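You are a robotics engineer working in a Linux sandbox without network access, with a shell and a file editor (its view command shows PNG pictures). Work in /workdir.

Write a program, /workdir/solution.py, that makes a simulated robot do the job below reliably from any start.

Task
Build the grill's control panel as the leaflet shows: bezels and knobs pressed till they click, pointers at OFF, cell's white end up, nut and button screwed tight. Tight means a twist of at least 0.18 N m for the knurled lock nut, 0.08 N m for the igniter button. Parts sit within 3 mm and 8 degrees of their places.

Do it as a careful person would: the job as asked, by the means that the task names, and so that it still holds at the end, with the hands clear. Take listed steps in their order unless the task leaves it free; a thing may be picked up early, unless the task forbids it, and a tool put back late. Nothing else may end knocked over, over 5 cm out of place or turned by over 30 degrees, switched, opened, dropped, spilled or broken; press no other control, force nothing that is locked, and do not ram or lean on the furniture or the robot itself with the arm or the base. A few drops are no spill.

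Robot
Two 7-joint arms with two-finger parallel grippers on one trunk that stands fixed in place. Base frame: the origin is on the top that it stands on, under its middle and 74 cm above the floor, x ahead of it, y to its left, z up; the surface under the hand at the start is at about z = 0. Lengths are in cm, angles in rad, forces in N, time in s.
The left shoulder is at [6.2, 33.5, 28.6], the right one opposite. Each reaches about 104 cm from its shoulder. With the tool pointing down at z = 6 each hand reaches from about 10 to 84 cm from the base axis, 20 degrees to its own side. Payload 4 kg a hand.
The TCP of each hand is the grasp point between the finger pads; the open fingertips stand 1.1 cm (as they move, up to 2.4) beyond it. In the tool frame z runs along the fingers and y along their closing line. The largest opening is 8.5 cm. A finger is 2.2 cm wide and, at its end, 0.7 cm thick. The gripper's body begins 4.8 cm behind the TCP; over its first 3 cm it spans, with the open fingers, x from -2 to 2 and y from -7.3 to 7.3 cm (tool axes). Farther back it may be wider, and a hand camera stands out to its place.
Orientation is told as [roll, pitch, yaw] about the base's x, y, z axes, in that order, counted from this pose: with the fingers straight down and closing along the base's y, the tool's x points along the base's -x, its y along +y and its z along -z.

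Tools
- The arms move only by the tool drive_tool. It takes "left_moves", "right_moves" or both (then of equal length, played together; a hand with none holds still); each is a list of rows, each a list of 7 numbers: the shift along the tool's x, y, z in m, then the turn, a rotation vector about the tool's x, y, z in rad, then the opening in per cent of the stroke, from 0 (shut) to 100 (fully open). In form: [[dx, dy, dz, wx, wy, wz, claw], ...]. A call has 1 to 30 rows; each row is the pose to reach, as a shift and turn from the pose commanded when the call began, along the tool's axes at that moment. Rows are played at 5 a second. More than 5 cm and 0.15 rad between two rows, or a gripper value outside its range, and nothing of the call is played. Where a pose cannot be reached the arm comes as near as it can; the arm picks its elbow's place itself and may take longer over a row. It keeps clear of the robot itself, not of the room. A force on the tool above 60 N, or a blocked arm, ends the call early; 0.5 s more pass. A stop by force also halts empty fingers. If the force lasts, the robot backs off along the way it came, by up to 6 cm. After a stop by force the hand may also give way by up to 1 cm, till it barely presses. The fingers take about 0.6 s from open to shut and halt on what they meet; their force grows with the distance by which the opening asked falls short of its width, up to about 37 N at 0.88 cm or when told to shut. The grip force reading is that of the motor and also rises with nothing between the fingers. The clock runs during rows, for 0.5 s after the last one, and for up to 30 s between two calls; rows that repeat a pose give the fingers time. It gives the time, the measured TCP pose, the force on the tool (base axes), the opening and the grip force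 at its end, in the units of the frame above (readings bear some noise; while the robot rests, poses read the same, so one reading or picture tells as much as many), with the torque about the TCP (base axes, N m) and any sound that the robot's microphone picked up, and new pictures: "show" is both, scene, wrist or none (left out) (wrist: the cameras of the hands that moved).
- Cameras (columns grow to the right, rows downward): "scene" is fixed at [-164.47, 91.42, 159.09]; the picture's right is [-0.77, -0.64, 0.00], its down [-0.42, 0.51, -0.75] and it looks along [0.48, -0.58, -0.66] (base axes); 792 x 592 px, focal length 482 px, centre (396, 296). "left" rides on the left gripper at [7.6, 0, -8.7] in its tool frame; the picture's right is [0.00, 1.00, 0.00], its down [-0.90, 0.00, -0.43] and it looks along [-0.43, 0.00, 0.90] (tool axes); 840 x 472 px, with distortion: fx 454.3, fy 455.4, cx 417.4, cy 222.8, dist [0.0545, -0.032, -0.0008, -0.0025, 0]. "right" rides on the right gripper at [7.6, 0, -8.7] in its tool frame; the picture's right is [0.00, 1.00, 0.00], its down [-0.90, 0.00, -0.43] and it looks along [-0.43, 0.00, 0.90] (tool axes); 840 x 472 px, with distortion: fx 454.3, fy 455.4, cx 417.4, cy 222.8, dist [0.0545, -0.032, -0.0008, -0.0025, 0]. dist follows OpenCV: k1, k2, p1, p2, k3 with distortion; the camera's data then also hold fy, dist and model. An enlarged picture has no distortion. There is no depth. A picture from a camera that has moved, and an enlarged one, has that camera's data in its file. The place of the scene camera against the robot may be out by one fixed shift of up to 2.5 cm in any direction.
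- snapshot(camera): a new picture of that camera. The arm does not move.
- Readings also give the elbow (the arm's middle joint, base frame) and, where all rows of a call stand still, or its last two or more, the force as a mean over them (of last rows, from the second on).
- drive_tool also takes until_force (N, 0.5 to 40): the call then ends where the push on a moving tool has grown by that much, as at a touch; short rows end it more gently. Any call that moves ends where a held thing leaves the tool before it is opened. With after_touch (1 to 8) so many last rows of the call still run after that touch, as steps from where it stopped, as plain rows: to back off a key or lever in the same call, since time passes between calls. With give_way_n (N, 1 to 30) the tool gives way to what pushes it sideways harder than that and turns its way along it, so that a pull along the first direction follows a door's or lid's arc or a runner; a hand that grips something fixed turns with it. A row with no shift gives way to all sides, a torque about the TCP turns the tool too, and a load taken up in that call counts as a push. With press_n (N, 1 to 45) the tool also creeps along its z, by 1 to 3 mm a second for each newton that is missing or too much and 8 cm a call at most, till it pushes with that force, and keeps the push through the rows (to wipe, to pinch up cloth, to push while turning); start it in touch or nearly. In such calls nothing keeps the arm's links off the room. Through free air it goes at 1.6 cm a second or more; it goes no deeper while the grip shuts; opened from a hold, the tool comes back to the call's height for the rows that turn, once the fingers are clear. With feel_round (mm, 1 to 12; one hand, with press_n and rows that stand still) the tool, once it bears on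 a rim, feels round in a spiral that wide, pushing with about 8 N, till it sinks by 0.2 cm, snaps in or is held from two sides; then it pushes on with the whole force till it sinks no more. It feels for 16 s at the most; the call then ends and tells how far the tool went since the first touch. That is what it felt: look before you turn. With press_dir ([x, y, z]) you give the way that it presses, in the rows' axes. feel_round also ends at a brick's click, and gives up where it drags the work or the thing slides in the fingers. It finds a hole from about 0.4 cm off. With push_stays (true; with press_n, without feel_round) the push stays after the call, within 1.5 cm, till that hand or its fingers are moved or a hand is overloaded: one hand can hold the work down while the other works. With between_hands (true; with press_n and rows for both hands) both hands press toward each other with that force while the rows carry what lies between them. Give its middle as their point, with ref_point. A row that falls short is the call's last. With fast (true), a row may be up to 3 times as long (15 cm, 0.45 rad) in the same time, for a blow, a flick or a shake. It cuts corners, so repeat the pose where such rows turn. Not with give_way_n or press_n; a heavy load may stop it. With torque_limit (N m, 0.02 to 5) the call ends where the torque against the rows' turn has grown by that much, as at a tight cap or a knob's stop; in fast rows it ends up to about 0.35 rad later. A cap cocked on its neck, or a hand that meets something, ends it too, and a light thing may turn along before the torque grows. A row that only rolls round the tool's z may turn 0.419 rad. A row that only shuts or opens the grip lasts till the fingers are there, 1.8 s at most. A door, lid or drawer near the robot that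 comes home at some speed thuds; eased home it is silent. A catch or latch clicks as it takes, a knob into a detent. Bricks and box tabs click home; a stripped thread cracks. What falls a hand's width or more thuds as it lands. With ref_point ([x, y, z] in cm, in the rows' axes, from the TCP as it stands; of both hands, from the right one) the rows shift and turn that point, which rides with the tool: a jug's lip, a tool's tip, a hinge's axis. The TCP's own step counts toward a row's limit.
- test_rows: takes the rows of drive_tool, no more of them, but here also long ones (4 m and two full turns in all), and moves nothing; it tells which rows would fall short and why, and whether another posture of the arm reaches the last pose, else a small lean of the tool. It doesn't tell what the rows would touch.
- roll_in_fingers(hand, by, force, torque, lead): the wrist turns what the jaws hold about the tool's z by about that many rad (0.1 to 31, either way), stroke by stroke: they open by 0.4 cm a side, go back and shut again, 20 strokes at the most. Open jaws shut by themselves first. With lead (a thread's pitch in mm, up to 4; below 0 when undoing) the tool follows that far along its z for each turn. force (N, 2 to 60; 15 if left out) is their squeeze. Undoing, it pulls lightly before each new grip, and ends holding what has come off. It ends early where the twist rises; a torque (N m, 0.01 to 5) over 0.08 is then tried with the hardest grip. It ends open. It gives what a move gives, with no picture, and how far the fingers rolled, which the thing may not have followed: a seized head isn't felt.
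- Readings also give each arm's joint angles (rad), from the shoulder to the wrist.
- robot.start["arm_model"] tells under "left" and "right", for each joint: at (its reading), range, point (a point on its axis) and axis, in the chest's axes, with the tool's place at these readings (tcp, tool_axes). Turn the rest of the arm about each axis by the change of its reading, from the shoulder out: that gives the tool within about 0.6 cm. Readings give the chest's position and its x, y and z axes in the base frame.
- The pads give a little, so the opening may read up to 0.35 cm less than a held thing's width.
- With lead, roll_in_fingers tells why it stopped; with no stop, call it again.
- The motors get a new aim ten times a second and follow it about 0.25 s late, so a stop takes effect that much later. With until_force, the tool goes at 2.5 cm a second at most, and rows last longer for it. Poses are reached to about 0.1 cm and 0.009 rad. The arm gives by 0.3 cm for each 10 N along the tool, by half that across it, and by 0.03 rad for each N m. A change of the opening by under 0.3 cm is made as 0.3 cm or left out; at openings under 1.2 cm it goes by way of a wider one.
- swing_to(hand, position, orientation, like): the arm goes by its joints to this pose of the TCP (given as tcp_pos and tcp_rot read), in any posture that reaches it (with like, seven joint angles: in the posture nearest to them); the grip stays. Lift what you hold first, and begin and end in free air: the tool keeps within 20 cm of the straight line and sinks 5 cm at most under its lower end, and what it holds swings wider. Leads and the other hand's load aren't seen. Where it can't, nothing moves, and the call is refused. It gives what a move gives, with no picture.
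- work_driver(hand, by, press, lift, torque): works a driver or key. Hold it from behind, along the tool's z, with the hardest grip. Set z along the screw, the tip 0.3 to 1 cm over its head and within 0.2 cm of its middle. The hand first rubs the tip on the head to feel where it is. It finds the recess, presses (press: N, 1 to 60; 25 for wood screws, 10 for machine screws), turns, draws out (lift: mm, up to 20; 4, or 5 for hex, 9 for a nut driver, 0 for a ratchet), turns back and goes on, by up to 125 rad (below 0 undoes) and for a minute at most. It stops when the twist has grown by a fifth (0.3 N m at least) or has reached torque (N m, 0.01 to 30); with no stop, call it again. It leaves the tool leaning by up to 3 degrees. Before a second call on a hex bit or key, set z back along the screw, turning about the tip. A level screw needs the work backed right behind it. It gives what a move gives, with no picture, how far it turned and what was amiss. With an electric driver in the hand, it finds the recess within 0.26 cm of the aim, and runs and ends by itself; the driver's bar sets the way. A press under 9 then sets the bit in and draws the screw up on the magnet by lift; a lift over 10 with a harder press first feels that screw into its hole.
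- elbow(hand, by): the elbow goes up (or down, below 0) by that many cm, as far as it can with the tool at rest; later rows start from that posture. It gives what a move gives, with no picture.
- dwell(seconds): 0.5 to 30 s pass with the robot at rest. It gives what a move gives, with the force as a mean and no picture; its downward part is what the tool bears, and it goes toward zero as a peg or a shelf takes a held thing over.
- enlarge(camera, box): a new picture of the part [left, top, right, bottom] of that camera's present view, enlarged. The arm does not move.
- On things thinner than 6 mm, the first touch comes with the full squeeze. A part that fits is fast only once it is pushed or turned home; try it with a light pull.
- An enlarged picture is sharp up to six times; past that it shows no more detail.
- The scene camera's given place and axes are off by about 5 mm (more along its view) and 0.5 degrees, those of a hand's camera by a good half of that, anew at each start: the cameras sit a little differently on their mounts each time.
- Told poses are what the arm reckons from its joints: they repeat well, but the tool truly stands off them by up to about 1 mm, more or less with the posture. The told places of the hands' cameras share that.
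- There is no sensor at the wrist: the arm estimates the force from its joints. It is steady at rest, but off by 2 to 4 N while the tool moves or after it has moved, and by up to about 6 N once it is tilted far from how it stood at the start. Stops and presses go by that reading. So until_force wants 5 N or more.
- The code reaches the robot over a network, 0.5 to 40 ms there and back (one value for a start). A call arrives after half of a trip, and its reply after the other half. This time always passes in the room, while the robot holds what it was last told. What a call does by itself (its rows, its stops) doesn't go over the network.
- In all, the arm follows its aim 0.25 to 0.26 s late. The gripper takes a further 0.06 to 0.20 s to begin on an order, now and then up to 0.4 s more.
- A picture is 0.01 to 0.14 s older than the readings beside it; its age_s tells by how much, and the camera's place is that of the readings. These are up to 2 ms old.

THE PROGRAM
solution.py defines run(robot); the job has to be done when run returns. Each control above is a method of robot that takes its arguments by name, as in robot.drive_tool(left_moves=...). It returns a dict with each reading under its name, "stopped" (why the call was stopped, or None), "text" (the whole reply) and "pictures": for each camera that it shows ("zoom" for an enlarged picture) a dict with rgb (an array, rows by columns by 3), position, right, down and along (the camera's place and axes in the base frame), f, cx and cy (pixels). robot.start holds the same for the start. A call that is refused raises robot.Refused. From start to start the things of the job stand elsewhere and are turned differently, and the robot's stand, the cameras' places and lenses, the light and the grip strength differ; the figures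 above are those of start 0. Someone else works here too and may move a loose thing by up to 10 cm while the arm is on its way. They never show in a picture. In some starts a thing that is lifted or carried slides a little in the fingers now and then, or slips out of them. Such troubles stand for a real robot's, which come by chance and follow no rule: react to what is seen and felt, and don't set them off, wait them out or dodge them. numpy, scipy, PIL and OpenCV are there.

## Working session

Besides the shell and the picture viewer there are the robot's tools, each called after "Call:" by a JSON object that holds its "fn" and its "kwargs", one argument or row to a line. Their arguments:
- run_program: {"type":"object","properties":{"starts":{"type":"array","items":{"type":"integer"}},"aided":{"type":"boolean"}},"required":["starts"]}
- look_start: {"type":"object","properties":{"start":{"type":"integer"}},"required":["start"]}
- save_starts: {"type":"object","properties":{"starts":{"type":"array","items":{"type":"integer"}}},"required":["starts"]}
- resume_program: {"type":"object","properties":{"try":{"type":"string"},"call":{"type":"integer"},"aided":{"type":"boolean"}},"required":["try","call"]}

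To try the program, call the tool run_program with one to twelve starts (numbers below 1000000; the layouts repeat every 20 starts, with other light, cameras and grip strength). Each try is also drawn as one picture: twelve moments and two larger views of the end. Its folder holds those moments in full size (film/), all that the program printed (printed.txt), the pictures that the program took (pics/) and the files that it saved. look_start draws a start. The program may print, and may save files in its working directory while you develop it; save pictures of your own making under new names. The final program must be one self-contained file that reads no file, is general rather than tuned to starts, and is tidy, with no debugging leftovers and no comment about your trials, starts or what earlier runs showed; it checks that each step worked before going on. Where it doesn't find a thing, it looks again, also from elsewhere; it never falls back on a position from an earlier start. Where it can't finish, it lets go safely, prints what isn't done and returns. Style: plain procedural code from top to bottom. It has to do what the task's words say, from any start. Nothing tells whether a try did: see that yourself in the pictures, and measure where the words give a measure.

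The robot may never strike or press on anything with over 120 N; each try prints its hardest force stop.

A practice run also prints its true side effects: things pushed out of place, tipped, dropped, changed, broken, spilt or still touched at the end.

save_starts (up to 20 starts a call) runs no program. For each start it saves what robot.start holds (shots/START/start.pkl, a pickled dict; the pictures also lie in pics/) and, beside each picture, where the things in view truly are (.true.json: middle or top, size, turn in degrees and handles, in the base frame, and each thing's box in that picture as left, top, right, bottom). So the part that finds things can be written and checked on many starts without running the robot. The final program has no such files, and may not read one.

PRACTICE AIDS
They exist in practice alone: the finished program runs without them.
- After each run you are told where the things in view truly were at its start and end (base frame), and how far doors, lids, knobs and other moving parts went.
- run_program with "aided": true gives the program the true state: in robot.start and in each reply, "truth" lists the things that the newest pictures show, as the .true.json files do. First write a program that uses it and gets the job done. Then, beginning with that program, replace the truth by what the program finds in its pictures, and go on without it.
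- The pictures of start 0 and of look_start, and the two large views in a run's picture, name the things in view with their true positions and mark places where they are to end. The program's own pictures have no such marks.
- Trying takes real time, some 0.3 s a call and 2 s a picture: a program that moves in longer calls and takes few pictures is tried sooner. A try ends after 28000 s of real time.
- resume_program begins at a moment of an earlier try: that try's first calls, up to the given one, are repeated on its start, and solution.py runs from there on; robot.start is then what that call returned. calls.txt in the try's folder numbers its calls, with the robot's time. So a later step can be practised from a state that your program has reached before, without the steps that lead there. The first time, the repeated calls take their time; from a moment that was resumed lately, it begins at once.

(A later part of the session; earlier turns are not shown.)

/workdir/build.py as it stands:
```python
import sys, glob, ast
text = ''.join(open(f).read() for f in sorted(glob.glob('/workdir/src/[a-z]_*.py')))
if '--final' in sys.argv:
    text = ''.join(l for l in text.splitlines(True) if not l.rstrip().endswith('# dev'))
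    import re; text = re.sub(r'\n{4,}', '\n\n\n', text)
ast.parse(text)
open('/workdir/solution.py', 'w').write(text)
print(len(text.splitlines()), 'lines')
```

```bash
cd /workdir; for s in 1 2 5 13; do echo "=== $s"; sed -n '/INJECTED/,$p' runs/027_start$s/log.txt | grep "INJECTED\|found\|NO \|put down\|None\|STOP\|SLID\|END\|DROPPED\|panel" | grep -v "DROPPED\|^.*truth" | cut -c1-170 | head -48; done; echo; tail -12 runs/027_start7/log.txt | cut -c1-200; grep -n "choose module" runs/027_start7/log.txt | cut -c1-200
```

```text
=== 1
[243] INJECTED valve [31.73, 35.41, 15.0, 2.241, -0.002] 9 31
[309] found fallen valve 0.405 [38.502, 31.354, 1.107] [([38.2, 31.4, 1.1], 90)]
[364]   put down [0.013, -0.017, 0.249, -0.002, 0.001]
[482] INJECTED valve [17.32, 9.37, 13.27, 2.094, -0.494] 6 6
[649] found fallen valve 0.516 [22.898, -2.66, 1.339] [([22.9, -2.7, 1.5], 90)]
[718]   put down [0.046, -0.002, 0.038, -0.002, 0.003]
[795] INJECTED module [30.18, 32.6, 15.98, 4.238, 0.003] 4 31
[992] found fallen module 0.757 [20.871, 39.906, 1.429] [([20.8, 39.9, 1.4], 90)]
[1053]   put down [0.092, 0.044, 0.013, -0.004, -0.0]
[1102] choose panel (0, 0) left at [42.391, 4.982, 0.0, 6.246] yaw 7.817 pitch 0 w 0.3 cost 1.608  end [35.385, 3.979, 9.05, 1.57, 0.0]
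[1107]   sight panel [42.597, 4.902, -0.0, -0.047] [1.0, 0.62] ERR [-0.01, -0.05, -0.05, 0.01] tilt 0
[1130] INJECTED panel [42.74, 3.76, 17.35, 1.543, -0.002] 4 8
[1228] found panel 1.308 [35.267, 2.848, 0.0, 0.017] ERR [-1.23, -0.15, -2.85, 0.02] tilt 34
[1228] choose panel (0, 0) right at [35.267, 2.848, 0.0, 0.017] yaw 4.73 pitch 0 w 0.3 cost 0.0  end [35.372, 3.998, 9.05, 4.711, 0.0]
[1231]   sight panel None [0.778, 0.184] False
[1513] found panel 1.284 [35.4, 2.235, 0.0, 0.017] ERR [-1.1, -0.77, -2.85, 0.02] tilt 34
[1513] choose panel (0, 0) right at [35.4, 2.235, 0.0, 0.017] yaw 4.73 pitch 0 w 0.3 cost 0.0  end [35.372, 3.998, 9.05, 4.711, 0.0]
[1516]   sight panel None [0.782, 0.183] False
[1897] found panel 1.137 [37.612, 2.569, 0.0, 6.279] ERR [1.11, -0.43, -2.85, -0.0] tilt 34
[1897] choose panel (0, 0) right at [37.612, 2.569, 0.0, 6.279] yaw 10.991 pitch 0 w 0.3 cost 0.0  end [35.372, 3.998, 9.05, 4.711, 0.0]
[1900]   sight panel None [0.729, 0.21] False
[2018] END 12 left
=== 2
[218] INJECTED valve [54.02, 13.63, 13.04, 2.052, 0.0] 3 17
[221] found valve 1.477 [53.944, 13.589, 0.0, 5.156] ERR [0.01, 0.03, 0.0, -0.04] tilt 0
[319] INJECTED valve [22.86, -10.07, 13.0, 5.019, 0.004] 9 26
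[407] found fallen valve 0.461 [21.216, -0.385, 1.019] [([21.1, -0.3, 1.1], 90)]
[446]   STOP left stopped in row 11 (left hand): the force on the tool changed by as much as was asked; the  [23.56, 0.81, 3.62, 3.171, 0.003] [23.52, 0.884, 2.709, 3.166
[446]   NO GRIP [0.04, -0.074, 0.911, 0.005, 0.003] ERR [2.57, 2.37, -2.3, -1.42] tilt 90
[550] found fallen valve 0.493 [21.099, -0.371, 1.051] [([21.1, -0.3, 1.1], 90)]
[601]   STOP right stopped in row 10 (right hand): the force on the tool changed by as much as was asked; the [23.48, 0.95, 3.57, 3.173, 0.001] [23.437, 0.94, 2.709, 3.17
[601]   NO GRIP [0.043, 0.01, 0.861, 0.0, 0.001] ERR [2.48, 2.43, -2.3, -1.42] tilt 90
[711] found fallen valve 0.518 [21.118, -0.317, 1.049] [([21.1, -0.3, 1.1], 90)]
[762]   STOP right stopped in row 10 (right hand): the force on the tool changed by as much as was asked; the [23.42, 0.95, 3.57, 3.181, 0.005] [23.423, 0.951, 2.709, 3.1
[762]   NO GRIP [-0.003, -0.001, 0.861, -0.003, 0.005] ERR [2.47, 2.44, -2.3, -1.41] tilt 90
[876] found fallen valve 0.459 [21.115, -0.364, 0.992] [([21.1, -0.3, 1.1], 90)]
[930]   STOP left stopped in row 10 (left hand): the force on the tool changed by as much as was asked; the  [23.41, 0.88, 3.61, 3.171, -0.002] [23.462, 0.89, 2.709, 3.17
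[930]   NO GRIP [-0.052, -0.01, 0.901, -0.001, -0.002] ERR [2.51, 2.38, -2.3, -1.42] tilt 90
[1437]   put down [-0.017, -0.03, 0.017, 0.005, 0.004]
[3243]   NO PLAN []
[3406] found fallen valve 0.492 [21.15, -0.363, 1.07] [([21.1, -0.3, 1.1], 90)]
[3443]   STOP right stopped in row 11 (right hand): the force on the tool changed by as much as was asked; the [23.53, 0.95, 3.6, 6.301, -0.003] [23.464, 0.881, 2.709, 6.
[3443]   NO GRIP [0.066, 0.069, 0.891, -0.002, -0.003] ERR [2.51, 2.37, -2.3, -1.43] tilt 90
[3557] found fallen valve 0.46 [21.183, -0.353, 1.183] [([21.1, -0.3, 1.1], 90)]
[3631]   put down [-0.043, 0.054, -0.285, 0.003, 0.002]
[3654]   sight valve None [0.0, 0.263] False
[3757] found fallen valve 0.484 [16.867, 15.548, 1.023] [([16.9, 15.6, 1.1], 90)]
[3806]   NO GRIP [0.019, -0.011, 0.021, -0.003, 0.002] ERR [-0.86, 2.87, -13.2, 1.47] tilt 53
[3914] found fallen valve 0.458 [23.024, 16.035, 0.91] [([23.0, 16.0, 1.1], 90)]
[3978]   put down [0.039, 0.047, -0.393, 0.001, -0.006]
[4044] INJECTED module [40.01, -6.8, 16.11, 3.054, 0.0] 12 28
[4235] found fallen module 0.498 [38.241, -12.343, 2.182] [([38.2, -12.3, 2.2], 90)]
[4308]   put down [0.081, -0.017, 0.074, -0.008, -0.002]
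[4380] choose panel (0, 0) right at [42.31, -26.156, 0.0, 0.006] yaw 1.577 pitch 0 w 0.3 cost 2.002  end [35.314, -26.021, 9.05, 1.57, 0.0]
[4388]   sight panel [42.2, -25.979, -0.0, 0.007] [1.0, 0.447] ERR [-0.1, 0.02, -0.05, 0.01] tilt 0
[4411] INJECTED panel [45.42, -25.76, 17.35, 1.576, 0.005] 3 8
[4414] found panel 1.422 [37.597, -25.631, 0.0, -0.005] ERR [-0.0, 0.27, -0.65, -0.0] tilt 6
[4414] choose panel (0, 0) right at [37.597, -25.631, 0.0, -0.005] yaw 1.566 pitch 0 w 0.3 cost 0.0  end [35.314, -26.021, 9.05, 1.57, 0.0]
[4426]   sight panel [37.517, -26.041, -0.0, 0.006] [0.999, 0.43] ERR [-0.08, -0.14, -0.65, 0.01] tilt 6
[4460]   seated panel 0.632 [-0.025, 0.042, -0.0, 0.001] ERR [0.06, -0.02, -0.05, -0.0] tilt 0
[4466] END 11 left
=== 5
[246] INJECTED valve [32.29, 35.66, 13.4, 2.039, -0.299] 2 4
[272] found valve 1.597 [32.126, 36.226, 0.0, 5.15] ERR [-0.03, 0.16, 0.0, -0.03] tilt 0
[331]   put down [-0.01, -0.01, -0.016, 0.005, -0.006]
[400] INJECTED valve [9.1, 61.48, 16.49, 4.45, -0.3] 10 11
[476] found fallen valve 0.452 [13.228, 73.174, 1.238] [([13.2, 73.3, 1.1], 90)]
[541]   put down [-0.028, 0.029, -0.312, -0.002, -0.001]
[547]   sight valve None [0.65, 0.232] False
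[719] found fallen valve 0.555 [20.994, 79.364, 1.202] [([21.0, 79.4, 1.1], 90)]
[786]   put down [-0.003, 0.055, 0.207, 0.002, 0.005]
[880] INJECTED module [21.51, 9.21, 13.99, 5.403, -0.002] 7 14
[1080] found fallen module 0.657 [11.602, 16.694, 1.504] [([11.7, 16.6, 1.4], 90)]
[1167]   put down [-0.044, -0.042, 0.186, 0.002, 0.003]
[1220] choose panel (0, 0) left at [42.382, 4.911, 0.0, 0.042] yaw 1.613 pitch 0 w 0.3 cost 0.952  end [35.262, 4.098, 9.05, 1.571, 0.0]
[1229]   sight panel [42.326, 4.933, 0.0, 0.039] [1.0, 0.682] ERR [-0.18, 0.03, -0.05, 0.0] tilt 0
[1252] INJECTED panel [47.88, 4.88, 17.28, 1.604, 0.004] 2 8
[1255] found panel 1.796 [39.97, 4.428, 0.0, 0.049] ERR [-0.03, -0.07, -0.05, 0.01] tilt 0
[1255] choose panel (0, 0) left at [39.97, 4.428, 0.0, 0.049] yaw 1.62 pitch 0 w 0.3 cost 0.0  end [35.262, 4.098, 9.05, 1.571, 0.0]
[1268]   sight panel [39.81, 4.514, 0.0, 0.046] [1.0, 0.611] ERR [-0.19, 0.01, -0.05, 0.01] tilt 0
[1299]   seated panel 0.813 [-0.066, -0.003, 0.0, -0.0] ERR [-0.19, 0.09, -0.05, 0.0] tilt 0
[1306] END 11 left
=== 13
[236] INJECTED valve [49.29, 33.57, 12.99, 4.583, -0.002] 3 18
[239] found valve 1.421 [49.248, 33.575, 0.0, 1.484] ERR [-0.01, -0.03, 0.0, 0.04] tilt 0
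[291]   put down [-0.029, -0.037, -0.044, 0.0, 0.0]
[366] INJECTED valve [14.94, 59.89, 16.62, 3.989, -0.302] 7 10
[447] found fallen valve 0.631 [8.998, 63.457, 2.562] [([9.0, 63.5, 2.6], 90)]
[515]   put down [-0.059, 0.023, -0.081, -0.007, -0.004]
[600] INJECTED module [17.58, 2.51, 14.09, 2.534, 0.0] 8 18
[771] found fallen module 0.69 [20.51, 7.707, 1.406] [([20.5, 7.6, 1.4], 90)]
[820]   STOP left stopped in row 11 (left hand): the force on the tool changed by as much as was asked; the  [20.81, 7.93, 3.39, 4.143, -0.3] [20.675, 7.786, 2.897, 4.142
[820]   NO GRIP [0.135, 0.144, 0.493, 0.001, 0.0] ERR [1.48, 2.22, -2.76, 0.01] tilt 90
[1002] found fallen module 0.687 [20.522, 7.684, 1.402] [([20.5, 7.6, 1.4], 90)]
[1050]   STOP right stopped in row 11 (right hand): the force on the tool changed by as much as was asked; the [20.78, 8.0, 3.39, 4.137, -0.298] [20.681, 7.9, 2.899, 4.14
[1050]   NO GRIP [0.099, 0.1, 0.491, -0.005, 0.002] ERR [1.49, 2.33, -2.77, 0.01] tilt 90
[1240] found fallen module 0.643 [20.49, 7.729, 1.402] [([20.5, 7.6, 1.4], 90)]
[1315]   put down [0.052, -0.054, -0.131, -0.001, -0.004]
[1361] choose panel (0, 0) right at [41.099, 3.318, 0.0, -0.016] yaw 4.696 pitch 0 w 0.3 cost 0.392  end [35.37, 4.111, 9.05, 4.711, 0.0]
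[1366]   sight panel [41.088, 3.596, 0.0, -0.017] [1.0, 0.547] ERR [0.09, 0.05, -0.05, 0.0] tilt 0
[1390] INJECTED panel [38.66, 4.16, 17.3, 4.702, -0.002] 5 7
[1393] found panel 1.518 [50.135, 4.72, 0.0, 3.213] ERR [5.43, 0.62, 0.85, -3.11] tilt 170
[1409] choose panel (0, 0) right at [50.135, 4.72, 0.0, 3.213] yaw 7.925 pitch 0 w 0.3 cost 0.766  end [35.37, 4.111, 9.05, 4.711, 0.0]
[1418]   sight panel None [1.0, 0.358] False
[1452] found panel 1.52 [50.672, 4.308, 0.0, 3.177] ERR [5.97, 0.21, 0.85, -3.14] tilt 170
[1492] choose panel (0, 0) left at [50.672, 4.308, 0.0, 3.177] yaw 4.747 pitch 0 w 0.3 cost 0.695  end [35.389, 3.922, 9.05, 1.566, 0.0]
[1501]   sight panel [50.712, 4.186, -0.0, -3.112] [1.0, 0.429] ERR [6.01, 0.09, 0.85, 3.14] tilt 170
[1528]   SLID
[1544]   put down [-0.064, -0.03, 0.397, -0.004, 0.001]
[1546] choose panel (0, 0) left at [50.713, 4.168, 0.0, 3.161] yaw 4.731 pitch 0 w 0.3 cost 3.647  end [35.389, 3.922, 9.05, 1.566, 0.0]
[1556]   sight panel [50.925, 4.039, 0.0, -3.126] [1.0, 0.425] ERR [6.02, -0.01, 0.85, 3.14] tilt 170
[1583]   SLID
[1599]   put down [-0.049, 0.028, 0.382, -0.003, 0.003]
[1601] choose panel (0, 0) left at [50.924, 4.105, 0.0, 3.147] yaw 4.718 pitch 0 w 0.3 cost 6.597  end [35.389, 3.922, 9.05, 1.566, 0.0]
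[1611]   sight panel None [1.0, 0.416] False
[2109]   NO PLAN []
[2146] found panel 1.519 [51.175, 4.255, 0.0, 3.152] ERR [6.07, 0.05, 0.85, -3.13] tilt 170
[2183] choose panel (0, 0) left at [51.175, 4.255, 0.0, 3.152] yaw 7.865 pitch 0 w 0.3 cost 0.897  end [35.389, 3.922, 9.05, 4.708, 0.0]
[2186]   sight panel None [1.0, 0.368] False
[2188] found panel 1.41 [50.981, 4.197, 0.0, 3.148] ERR [5.88, 0.05, -12.55, 3.13] tilt 171
[2210] choose panel (0, 0) right at [50.981, 4.197, 0.0, 3.148] yaw 7.861 pitch 0 w 0.3 cost 1.222  end [35.37, 4.111, 9.05, 4.711, 0.0]
[2220]   sight panel None [1.0, 0.406] False
[2355] END 12 left

[2160]    fallen? module [85.0, 20.31, 0.0] 0.352 [84.721, 20.461, 6.9] tilt 2.764 [34, 34]
[2160]    fallen? module [85.6, 26.31, 0.0] 0.182 [86.557, 24.886, 1.254] tilt 1.307 [34, 34]
[2160]    fallen? module [82.3, 11.01, 0.0] 0.298 [83.276, 8.546, 1.106] tilt 1.496 [34, 34, 34]
[2160]    fallen? module [83.8, 13.11, 0.0] 0.281 [83.467, 15.813, 3.009] tilt 1.727 [34, 34]
[2160]    fallen? module [86.5, 22.41, 0.0] 0.245 [84.491, 18.471, 1.198] tilt 1.572 [34, 34]
[2293]    fallen? module [80.8, 29.31, 0.0] 0.25 [81.595, 30.053, 7.529] tilt 3.038 [34, 34]
[2293]    fallen? module [81.587, 26.934, 0.0] 0.228 [81.492, 26.841, 7.07] tilt 2.768 [34, 34]
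[2293]    fallen? module [80.229, 9.79, 0.0] 0.231 [79.825, 8.638, 6.408] tilt 2.391 [34, 34, 34]
[2293]    fallen? module [80.8, 15.51, 0.0] 0.321 [80.246, 16.46, 7.316] tilt 3.056 [34, 34]
[2293]    fallen? module [81.7, 11.71, 0.0] 0.249 [81.501, 10.593, 1.723] tilt 1.564 [34, 34]
[2293]   NO PLAN []
[2328] END 13 left
124:[1406] choose module (0, 0) left at [63.111, 18.83, 0.0, 4.122] yaw 4.974 pitch -0.3 w 2.05 cost 8.273 relay end [53.781, 34.38, 8.099, 5.236, -0.3]
```

```bash
cd /workdir && python3 build.py && wc -l src/*.py solution.py && ls runs | tail -20 && cat src/a_head.py
```

```text
1643 lines
    44 src/a_head.py
   185 src/b_motion.py
   162 src/c_parts.py
   333 src/d_vision.py
   139 src/e_room.py
   309 src/f_survey.py
   471 src/g_work.py
  1643 solution.py
  3286 total
025_start60
025_start61
025_start62
025_start63
025_start64
025_start65
025_start66
026_start60
026_start67
026_start68
026_start69
026_start70
026_start71
026_start72
027_start0
027_start1
027_start13
027_start2
027_start5
027_start7
"""Builds the grill's control panel on its jig, in the leaflet's order.

Lengths are in cm, angles in rad. A tool pose is (x, y, z, yaw, pitch); the pitch is about the closing line.
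"""
import itertools
import math

import cv2
import numpy as np
from scipy import ndimage
from scipy.optimize import least_squares
from scipy.spatial.distance import cdist
from scipy.spatial.transform import Rotation
import pickle, os, json, time  # dev
LOG = open('log.txt', 'w')  # dev
def log(*a): print(f"[{world['now']['clock']:.0f}]" if 'now' in world else '', *[np.round(v, 3).tolist() if isinstance(v, (np.ndarray, float, np.floating)) else v for v in a], file=LOG, flush=True)  # dev

TAU = 2 * math.pi
SIDE = {'left': 1, 'right': -1}
OTHER = {'left': 'right', 'right': 'left'}
FULL_OPENING = 8.5
WRIST = 31.0
UPPER_ARM, FOREARM = 42.1, 31.4
HIGH = 40.0

world = {}


class Unfinished(Exception):
    """The job cannot go on; the message says why."""

NAMES = {'valve': 'gas valve', 'module': 'igniter module', 'cell': 'igniter cell', 'nut': 'knurled lock nut', 'button': 'igniter button', 'bezel': 'knob bezel', 'knob': 'control knob', 'panel': 'control panel'}  # dev
HEIGHT = {'valve': 6.4, 'module': 7.4, 'cell': 5, 'nut': 1, 'button': 2.5, 'bezel': 1.3, 'knob': 3.2, 'panel': 3.3}  # dev
TRUTH, SAVED = {}, []  # dev
def true_place(t, kind):  # dev
    a = math.radians(t['yaw']) + math.pi / 2; back = {'valve': 1.2, 'panel': 2.9}.get(kind, 0)  # dev
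    return np.array([t['centre'][0] - back * math.cos(a), t['centre'][1] - back * math.sin(a), t['centre'][2] - HEIGHT[kind] / 2, a]), t['tilt']  # dev
def versus_truth(kind, place, fresh=False):  # dev
    all_ = [true_place(t, kind) for t in (world['now'].get('truth', []) if fresh else TRUTH.values()) if t['name'] == NAMES[kind]]  # dev
    if not all_: return ''  # dev
    p, tilt = min(all_, key=lambda q: np.linalg.norm(q[0][:2] - place[:2])); e = place - p; e[3] = wrap(e[3] * 2) / 2 if kind == 'module' else wrap(e[3]) * ('keyed' in PARTS[kind])  # dev
    return f'ERR {np.round(e, 2).tolist()} tilt {tilt}'  # dev
def save(tag, view, **more):  # dev
    SAVED.append(tag); pickle.dump(dict({k: v for k, v in view.items() if k not in ('colours', 'soft')}, rgb=cv2.imencode('.png', view['rgb'])[1], tag=tag, truth=world['now'].get('truth'), mount=world['mount'], wood=world['wood'], **more), open(f'v{len(SAVED):03d}_{tag}.pkl', 'wb'))  # dev
```

```bash
cd /workdir && ls src dev && cat src/f_survey.py
```

```text
dev:
base.py
check.py
data.py
data2.py
ed.py
exp_drop.py
exp_lay.py
fallen.py
fit_try.py
fitdims.py
inject.py
inject2.py
lg.sh
mech.py
motion.py
odd.sh
part.sh
rec.sh
saved.py
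shares.py
sheet.py
show.py
solids.py
sv.py
t_again.py
t_built.py
t_fallen.py
t_false.py
t_held.py
t_lean.py
t_list.py
t_noplan.py
t_show.py
t_sight.py
t_stock.py
t_survey.py
vision.py

src:
a_head.py
b_motion.py
c_parts.py
d_vision.py
e_room.py
f_survey.py
g_work.py


# ---------------------------------------------------------------- looking the bench over

NEAR_STATIONS = [(20, 62, 0.15), (20, 52, 0.3), (20, 40, 0.445), (22, 24, 0.445), (24, 8, 0.445)]
FAR_STATIONS = [(-5, 60, 0.15), (-1, 48, 0.3), (0, 36, 0.445), (0, 21, 0.445), (0, 6, 0.445)]
SURE, DOUBTFUL = 1.35, 0.9


def stations(hand, far=None):
    """Poses from which a hand's camera looks down on its half of the bench: the near row, or one at x = far."""
    row = NEAR_STATIONS if far is None else [(far + x, y, pitch) for x, y, pitch in FAR_STATIONS]
    return [np.array([x, y * SIDE[hand], HIGH - (0 if far is None else 3), SIDE[hand] * TAU / 4, pitch]) for x, y, pitch in row]


def look_from(robot, hand, poses):
    views = []
    for pose in poses:
        pose = wound(hand, pose)
        if views or not swing(robot, hand, pose):
            move(robot, hand, [raised(here(hand), max(0.0, pose[2] - here(hand)[2])), pose], FULL_OPENING)
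        views.append(look(robot, hand))
    return views


def find_jig(views):
    found = search(views, MARKS['jig'], (44, 0, 0), 40, 40)
    log('jig', [(round(f[0], 2), np.round(f[1], 2).tolist()) for f in found[:2]])  # dev
    return found[0][1] if found and found[0][0] > 0.7 else None


def calibrate(robot, hand, jig, views):
    """Finds how the camera sits on its mount, and where the jig is for this arm, from the manifold's holes."""
    holes = np.array([(x, y, 3.2) for x, y in ROW])
    spots = spread(np.array([(ROW_X, y, 0) for y in (-12, -8.5, 0, 8.5, 12)]), jig)
    x, y, _ = min(spots, key=lambda spot: abs(np.linalg.norm(spot[:2] - shoulder(hand)[:2]) - 44))
    views = list(views)
    for k, twist in enumerate(np.linspace(0.8, TAU - 0.8, 6)):
        pose = np.array([x, y, (19, 13)[k % 2], azimuth(hand, [x, y, 0, 0, 0]) + twist, 0])
        way = arc(hand, here(hand), pose, 32) + [pose] if k == 0 else [pose]
        if in_reach(robot, hand, way, FULL_OPENING) and move(robot, hand, way, FULL_OPENING):
            views.append(look(robot, hand))
            straighten(robot, hand)
    for half in (1.2, 0.3):
        sightings = []
        for view in views:
            for k, hole in enumerate(spread(holes, jig)):
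                for likeness, place in search([view], MARKS['hole'], hole * [1, 1, 0], half, 1):
                    where = place_frame(place)
                    share, where = fit_edges([view], [ring(0.45, 3.2, 24)], where, where, trials(0.1, 0.1, 0, 0, 0, 0), (1, 1, 0, 0, 0, 0))
                    if likeness > 0.6 and share > 0.3:
                        sightings.append((view, k, project(view, where[:3, 3] + [0, 0, 3.2])))
        if len(sightings) < 8:
            raise Unfinished('the ' + hand + ' camera could not be checked against the jig')

        def misses(guess):
            points = spread(holes, [*guess[6:8], 0, guess[8]])
            return np.concatenate([(project(view, points[k], guess[:6]) - pixel) / view['f']
                                   * min(25, np.linalg.norm(points[k] - view['position'])) for view, k, pixel in sightings]
                                  + [0.03 * guess[:3], 2 * guess[3:6]])

        guess = np.array([*world['mount'][hand], *jig[[0, 1, 3]]])
        for loss in ('soft_l1', 'cauchy'):
            guess = least_squares(misses, guess, loss=loss, f_scale=0.05).x
        world['mount'][hand], jig = guess[:6], np.array([*guess[6:8], 0, wrap(guess[8])])
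    log('calibrated', hand, len(sightings), 'median miss', np.median(np.abs(misses(guess))), guess[:3], guess[3:6] * 1000, jig)  # dev
    return jig


def bare_bench(view):
    """The pixels that show plain bench."""
    light = cv2.morphologyEx(hues(view['rgb'])[..., 2], cv2.MORPH_CLOSE, np.ones((5, 5)))
    rough = cv2.morphologyEx(cv2.GaussianBlur(light, (0, 0), 1.0), cv2.MORPH_GRADIENT, np.ones((5, 5)))
    patches, _ = ndimage.label((cv2.medianBlur(colours(view)['wood'], 5) > 200) & (rough < 0.2))
    large = (np.bincount(patches.ravel())[patches] > 4000) & (patches > 0)
    return cv2.erode(large.astype(np.uint8), np.ones((5, 5)))


def map_bench(views, jig):
    """Notes where the bench is bare, and whatever else stands on it or behind it, as posts."""
    corner = np.array([-20, -90, 0])
    cells = np.moveaxis(np.indices((110, 180, 29)), 0, -1) + corner
    clear, hit, votes = np.zeros(cells.shape[:3], bool), np.zeros(cells.shape[:3], bool), np.zeros(cells.shape[:3], int)
    for view in views:
        pixels = np.array([project(view, row) for row in cells], np.float32)
        clear |= (sample(bare_bench(view), pixels) > 0) & shown(view, pixels)
        others = sorted(views, key=lambda other: np.linalg.norm(other['position'] - view['position']))[1:7]
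        index = np.round(stereo_points(view, others) - corner).astype(int)
        seen = np.zeros_like(hit)
        seen[tuple(index[((index >= 0) & (index < hit.shape)).all(1)].T)] = True
        hit |= seen
        votes += ndimage.binary_dilation(seen)
    low = cells[..., 2] < 7
    solid = hit & (votes >= 2) & (low | ~clear)
    solid &= ndimage.binary_dilation((solid & low).any(2))[..., None]
    tops, bare, xy = (solid * cells[..., 2]).max(2).astype(float), clear[..., 0], cells[:, :, 0, :2]
    known = np.vstack([posts_of(thing) for thing in world['things']])
    apart = np.array([(cdist(row, known[:, :2]) - known[:, 3]).min(1) for row in xy])
    tops[(apart < 2.5) & (tops < 11) | (apart < 1.0)] = 0
    # Stereo finds only some of a group of thin uprights, so the whole group counts as high as the highest.
    groups, count = ndimage.label(ndimage.binary_fill_holes((tops > 2) & (xy[..., 0] < jig[0] + 22)))
    highest = np.r_[0, ndimage.maximum(tops, groups, range(1, count + 1))][groups]
    tops = np.where(ndimage.binary_erosion(highest > 11), highest + 0.5, tops)
    # It also misses the tops of the leaflets, which lean back from where they begin to hide the bench.
    hidden = ndimage.binary_opening(~bare & (apart > 1.0) & (xy[..., 0] > jig[0] + 22), np.ones((7, 9)))
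    tops = np.maximum(tops, ndimage.grey_dilation(np.minimum(1.45 * np.cumsum(hidden, 0), 27) * hidden, (1, 3)))
    wall = xy[bare.sum(1) > 10][:, 0, 0].max() + 1
    tops[xy[..., 0] >= wall] = 0
    fixed = [(wall + 1, y, 200, 1.0) for y in range(-110, 110)] + [(0, 0, 70, 3.0), (0, 0, 8, 4.8)]
    fixed += [(*shoulder(hand)[:2], 36, 4.8) for hand in SIDE]
    world['posts'] = np.vstack([np.column_stack([xy[tops > 0], tops[tops > 0], np.zeros((tops > 0).sum())]), fixed])
    free = ndimage.binary_closing(bare | (apart < 1.0), np.ones((8, 8)))
    world['bare'] = xy[ndimage.binary_erosion(free, np.ones((9, 9)))].astype(float)
    world['bench'] = xy[ndimage.binary_closing(np.pad(free, 9), np.ones((15, 15)))[9:-9, 9:-9]].astype(float)
    log('wall', wall, 'posts', len(world['posts']))  # dev
    pickle.dump((tops, bare), open('map.pkl', 'wb'))  # dev


def seat_place(hand, kind, seat):
    jig = world['jig'][hand]
    return np.array([*spread(np.array([[*seat, PARTS[kind]['z']]]), jig)[0], jig[3]])


def loose(kind):
    return [thing for thing in world['things'] if thing['kind'] == kind and not thing['built']]


def missing(kind):
    return len(PARTS[kind]['seats']) - sum(thing['kind'] == kind for thing in world['things'])


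def enter(kind, place, **more):
    """Lists a part; what the map held there was the part itself."""
    thing, posts = dict(kind=kind, place=place, built=False, failures=0, relays=0, **more), world['posts']
    own = posts_of(thing)
    apart = (cdist(posts[:, :2], own[:, :2]) - own[:, 3]).min(1)
    world['posts'] = posts[(apart > 2.0) | (posts[:, 2] > own[:, 2].max() + 3) | (posts[:, 3] > 0)]
    world['things'].append(thing)


def sought_in_vain(kind, place):
    """How often such a part has been thought to be here, and was not."""
    return sum(kind == other and np.linalg.norm(place[:2] - spot) < 2 for other, spot in world['false'])


def is_free(kind, place):
    """Whether a part could stand there: on the bench, where nothing else is known and it was not sought in vain."""
    if sought_in_vain(kind, place) > 1 or 'bench' in world and np.linalg.norm(world['bench'] - place[:2], axis=1).min() > 1.5:
        return False
    taken = np.vstack([posts_of(thing) for thing in world['things']] + [world['posts'][world['posts'][:, 2] > 9]])
    return kind == 'panel' or (np.linalg.norm(taken[:, :2] - place[:2], axis=1) > np.maximum(taken[:, 3] + 0.3, 0.8)).all()


def nearest_views(views, place, apart=0):
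    """Three views of this place from near by, taken if possible from this far apart."""
    views, chosen = [view for view in views if shown(view, project(view, spread(ring(2, 2, 6), place))).all()], []
    while views and len(chosen) < 3:
        costs = [math.dist(view['position'], place[:3]) - min([apart] + [math.dist(view['position'], other['position']) for other in chosen])
                 for view in views]
        chosen.append(views.pop(np.argmin(costs)))
    return chosen


def borne_out(views, kind, place):
    """The share of a thing's edges that the nearest views of this place show."""
    return np.mean(sorted(fit_place(view, kind, place, 0.5)[0] for view in nearest_views(views, place))[-2:] or [0.0])


def candidates(views, kinds, middle, half):
    """Where the views may show parts of these kinds that are not yet known, each with a score, the clearest first."""
    found = []
    for kind in filter(missing, kinds):
        for likeness, place in search(views, MARKS[kind], middle, half, 45, lambda place: is_free(kind, place)):
            if likeness > 0.3:
                share = borne_out(views, kind, place)
                found.append((likeness + share + min(0, 3 * (share - 0.4)), kind, place))
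    return sorted(found, key=lambda item: -item[0])


def list_things(found, least):
    """Lists the candidates that score this much, as far as parts are missing."""
    for score, kind, place in found:
        if score > least and missing(kind) and is_free(kind, place):
            enter(kind, place)
            log('found', kind, score, place, versus_truth(kind, place))  # dev


def as_fallen(kind, where):
    """The place of a part in this frame, such that its handle is taken as if it stood there, and its lie."""
    height = PARTS[kind].get('handle', PARTS[kind]['grip'])[1]
    x, y, z = out_of(where, np.array([[0, 0, height + 1]]))[0]
    lowest = out_of(where, filling(SHAPES[kind]))[:, 2].min()
    leaning = math.atan2(where[1, 2], where[0, 2]) if abs(where[2, 2]) < 0.96 else 0.0
    place = np.array([x, y, max(z - 1, lowest + 0.1, 0.2) - height, leaning])
    return dict(place=place, lie=np.linalg.inv(place_frame(place)) @ where)


def could_rest(place):
    """Whether a part could rest at this height there: on the bench or a listed thing, and not inside anything."""
    posts = obstacles()
    aside = np.linalg.norm(posts[:, :2] - place[:2], axis=1) - np.maximum(posts[:, 3], 0.9)
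    beside = (aside < 1.5) & (posts[:, 3] > 0)
    return posts[aside < -0.2, 2].max(initial=0) - 0.5 < place[2] < posts[beside, 2].max(initial=0) + 0.5


def in_the_open(place):
    """Whether a place is too far from all known things to be mistaken for a part of one."""
    posts = obstacles()
    return (np.linalg.norm(posts[:, :2] - place[:2], axis=1) > posts[:, 3] + 0.5 + 0.3 * np.minimum(posts[:, 2], 8)).all()


def close_views(robot, spot):
    """Pictures of a spot from close above it, from three sides as far as the better placed hand gets there."""
    hand = min(SIDE, key=lambda hand: abs(math.dist(spot[:2], shoulder(hand)[:2]) - 40) + 8 * (hand != world['working']))
    views = []
    for turn in azimuth(hand, [*spot[:3], 0, 0]) + np.array([1, 3, 5]) * TAU / 6:
        poses = [np.array([*spot[:2], z, turn, 0]) for z in (spot[2] + 18, 27, 32)]
        poses = [pose for pose in poses if awkwardness(hand, [pose], FULL_OPENING, obstacles()) < 10]
        if poses and travel(robot, hand, poses[0], FULL_OPENING):
            views.append(look(robot, hand))
    return views


def list_fallen(robot, views, kind, likely):
    """Lists a lost part that lies at a likely place, on the bench, the jig or the panel, or sits loosely in its seat."""
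    (colour, radius, least), last, best, examined = FALLEN[kind], world['lost'][kind], None, []
    patches = [patch for z in (0, 1.4, 3.0, 6.3)
               for patch in search(views, ([(colour, ring(radius, 1.1), 0.75)], []), (30, last[1], z), 65, 500, could_rest)]
    patches.sort(key=lambda patch: math.dist(patch[1][:2], last[:2]) - 12 * patch[0] - 25 * in_the_open(patch[1]))
    seats = [seat_place('left', kind, seat) + [0, 0, 0.5, 0] for seat in PARTS[kind]['seats']]
    known = [thing['place'][:2] for thing in world['things'] if not thing['built'] or thing['kind'] == kind]
    for spot in likely + [place for _, place in patches[:18]] + [seat for seat in seats if math.dist(seat[:2], last[:2]) < 3]:
        if best is not None and math.dist(spot[:2], out_of(best, filling(SHAPES[kind])).mean(0)[:2]) > 4:
            continue
        if all(math.dist(spot[:2], other[:2]) > 4 for other in examined):
            count = len(views)  # dev
            views, examined = views + close_views(robot, spot), examined + [spot]
            for view in views[count:]: save('close_' + kind, view, kind=kind, things=[dict(t) for t in world['things']], spot=spot)  # dev
        near = nearest_views(views, spot, 20)
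        if len(near) > 1:
            score, where = fit_fallen(near, kind, spot)
            score += 0.06 * in_the_open(where[:, 3])
            new = all(math.dist(where[:2, 3], other) > 1.5 for other in known)
            log('   fallen?', kind, spot[:3], score, where[:3, 3], 'tilt', math.acos(np.clip(where[2, 2], -1, 1)), [round(v['tool'][2]) for v in near])  # dev
            if score > least and new and sought_in_vain(kind, as_fallen(kind, where)['place']) < 4:
                least, best = score, where
    if best is not None:
        log('found fallen', kind, least, out_of(best, np.array([[1.2 * (kind == 'valve'), 0, HEIGHT[kind] / 2]]))[0], [(t['centre'], t['tilt']) for t in TRUTH.values() if t['name'] == NAMES[kind] and math.dist(t['centre'][:2], best[:2, 3]) < 6][-1:])  # dev
        enter(kind, **as_fallen(kind, best))


def take_stock(views):
    """Lists the parts and maps the rest; a doubtful part counts only if the map leaves room for it."""
    jig = world['jig']['left']
    list_things(candidates(views, ['panel'], (32, jig[1], 0), 62), DOUBTFUL)
    found = candidates(views, PARTS, (32, jig[1], 0), 62)
    world['dbg'] = found  # dev
    list_things(found, SURE)
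    map_bench(views, jig)
    list_things(found, DOUBTFUL)


def survey(robot):
    """Finds the jig, the parts and all that is in the way, and calibrates both hand cameras."""
    views = {}
    for hand in SIDE:
        x, y, _, yaw, _ = here(hand)
        move(robot, hand, [[min(x, 40), y, 38, yaw, 0], [32, 0.4 * y + 24 * SIDE[hand], HIGH, yaw, 0]], FULL_OPENING)
        swing(robot, hand, wound(hand, [32, 45 * SIDE[hand], HIGH, SIDE[hand] * TAU / 4, 0]))
    for shift in (0, 9):
        for hand in SIDE:
            views[hand] = views.get(hand, []) + look_from(robot, hand, [pose + [shift, 0, 0, 0, 0] for pose in stations(hand)])
            world['wood'][hand] = wood_hue(views[hand])
            park(robot, hand)
        jig = find_jig(views['left'] + views['right'])
        if jig is not None:
            break
    else:
        raise Unfinished('the jig was not found')
    world['far'] = min(jig[0] + 27, 54)
    for hand in SIDE:
        views[hand] += look_from(robot, hand, stations(hand, world['far']))
        ready(robot, hand)
        world['jig'][hand] = calibrate(robot, hand, jig, views[hand])
        park(robot, hand)
    world['things'].append(dict(kind='jig', place=world['jig']['left'], built=True))
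    take_stock(views['left'] + views['right'])


def look_again(robot, kind, near=None):
    """Looks for a missing part: round where it was last known, or else over the whole bench from new places."""
    if near is not None:
        world['lost'][kind] = near
    for shift in ((0, 0, 0, 0, 0), (5, 6, -3, 0, 0), (-5, -6, -3, 0, 0))[:3 if near is None else 1]:
        views, found = [], []
        for hand in sorted(SIDE, key=lambda hand: -SIDE[hand] * (1 if near is None else near[1])):
            poses = [pose + shift for pose in stations(hand) + stations(hand, world['far'] - max(shift[0], 0))[::-1]]
            poses = [pose for pose in poses if near is None or np.linalg.norm(pose[:2] - near[:2] - [0, 6 * SIDE[hand]]) < 36]
            if poses and missing(kind):
                use(robot, hand)
                rise(robot, hand)
                views += look_from(robot, hand, poses)
                for view in views[-len(poses):]: save('again_' + kind, view, kind=kind, things=[dict(t) for t in world['things']], near=near)  # dev
                found = candidates(views, [kind], (32, world['jig'][hand][1], 0), 62)
                list_things(found, SURE)
                ready(robot, hand)
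        if views and missing(kind) and kind in world['lost'] and kind in FALLEN:
            list_fallen(robot, views, kind, [place for score, _, place in found[:2] if score > DOUBTFUL])
        list_things(found, DOUBTFUL)
```

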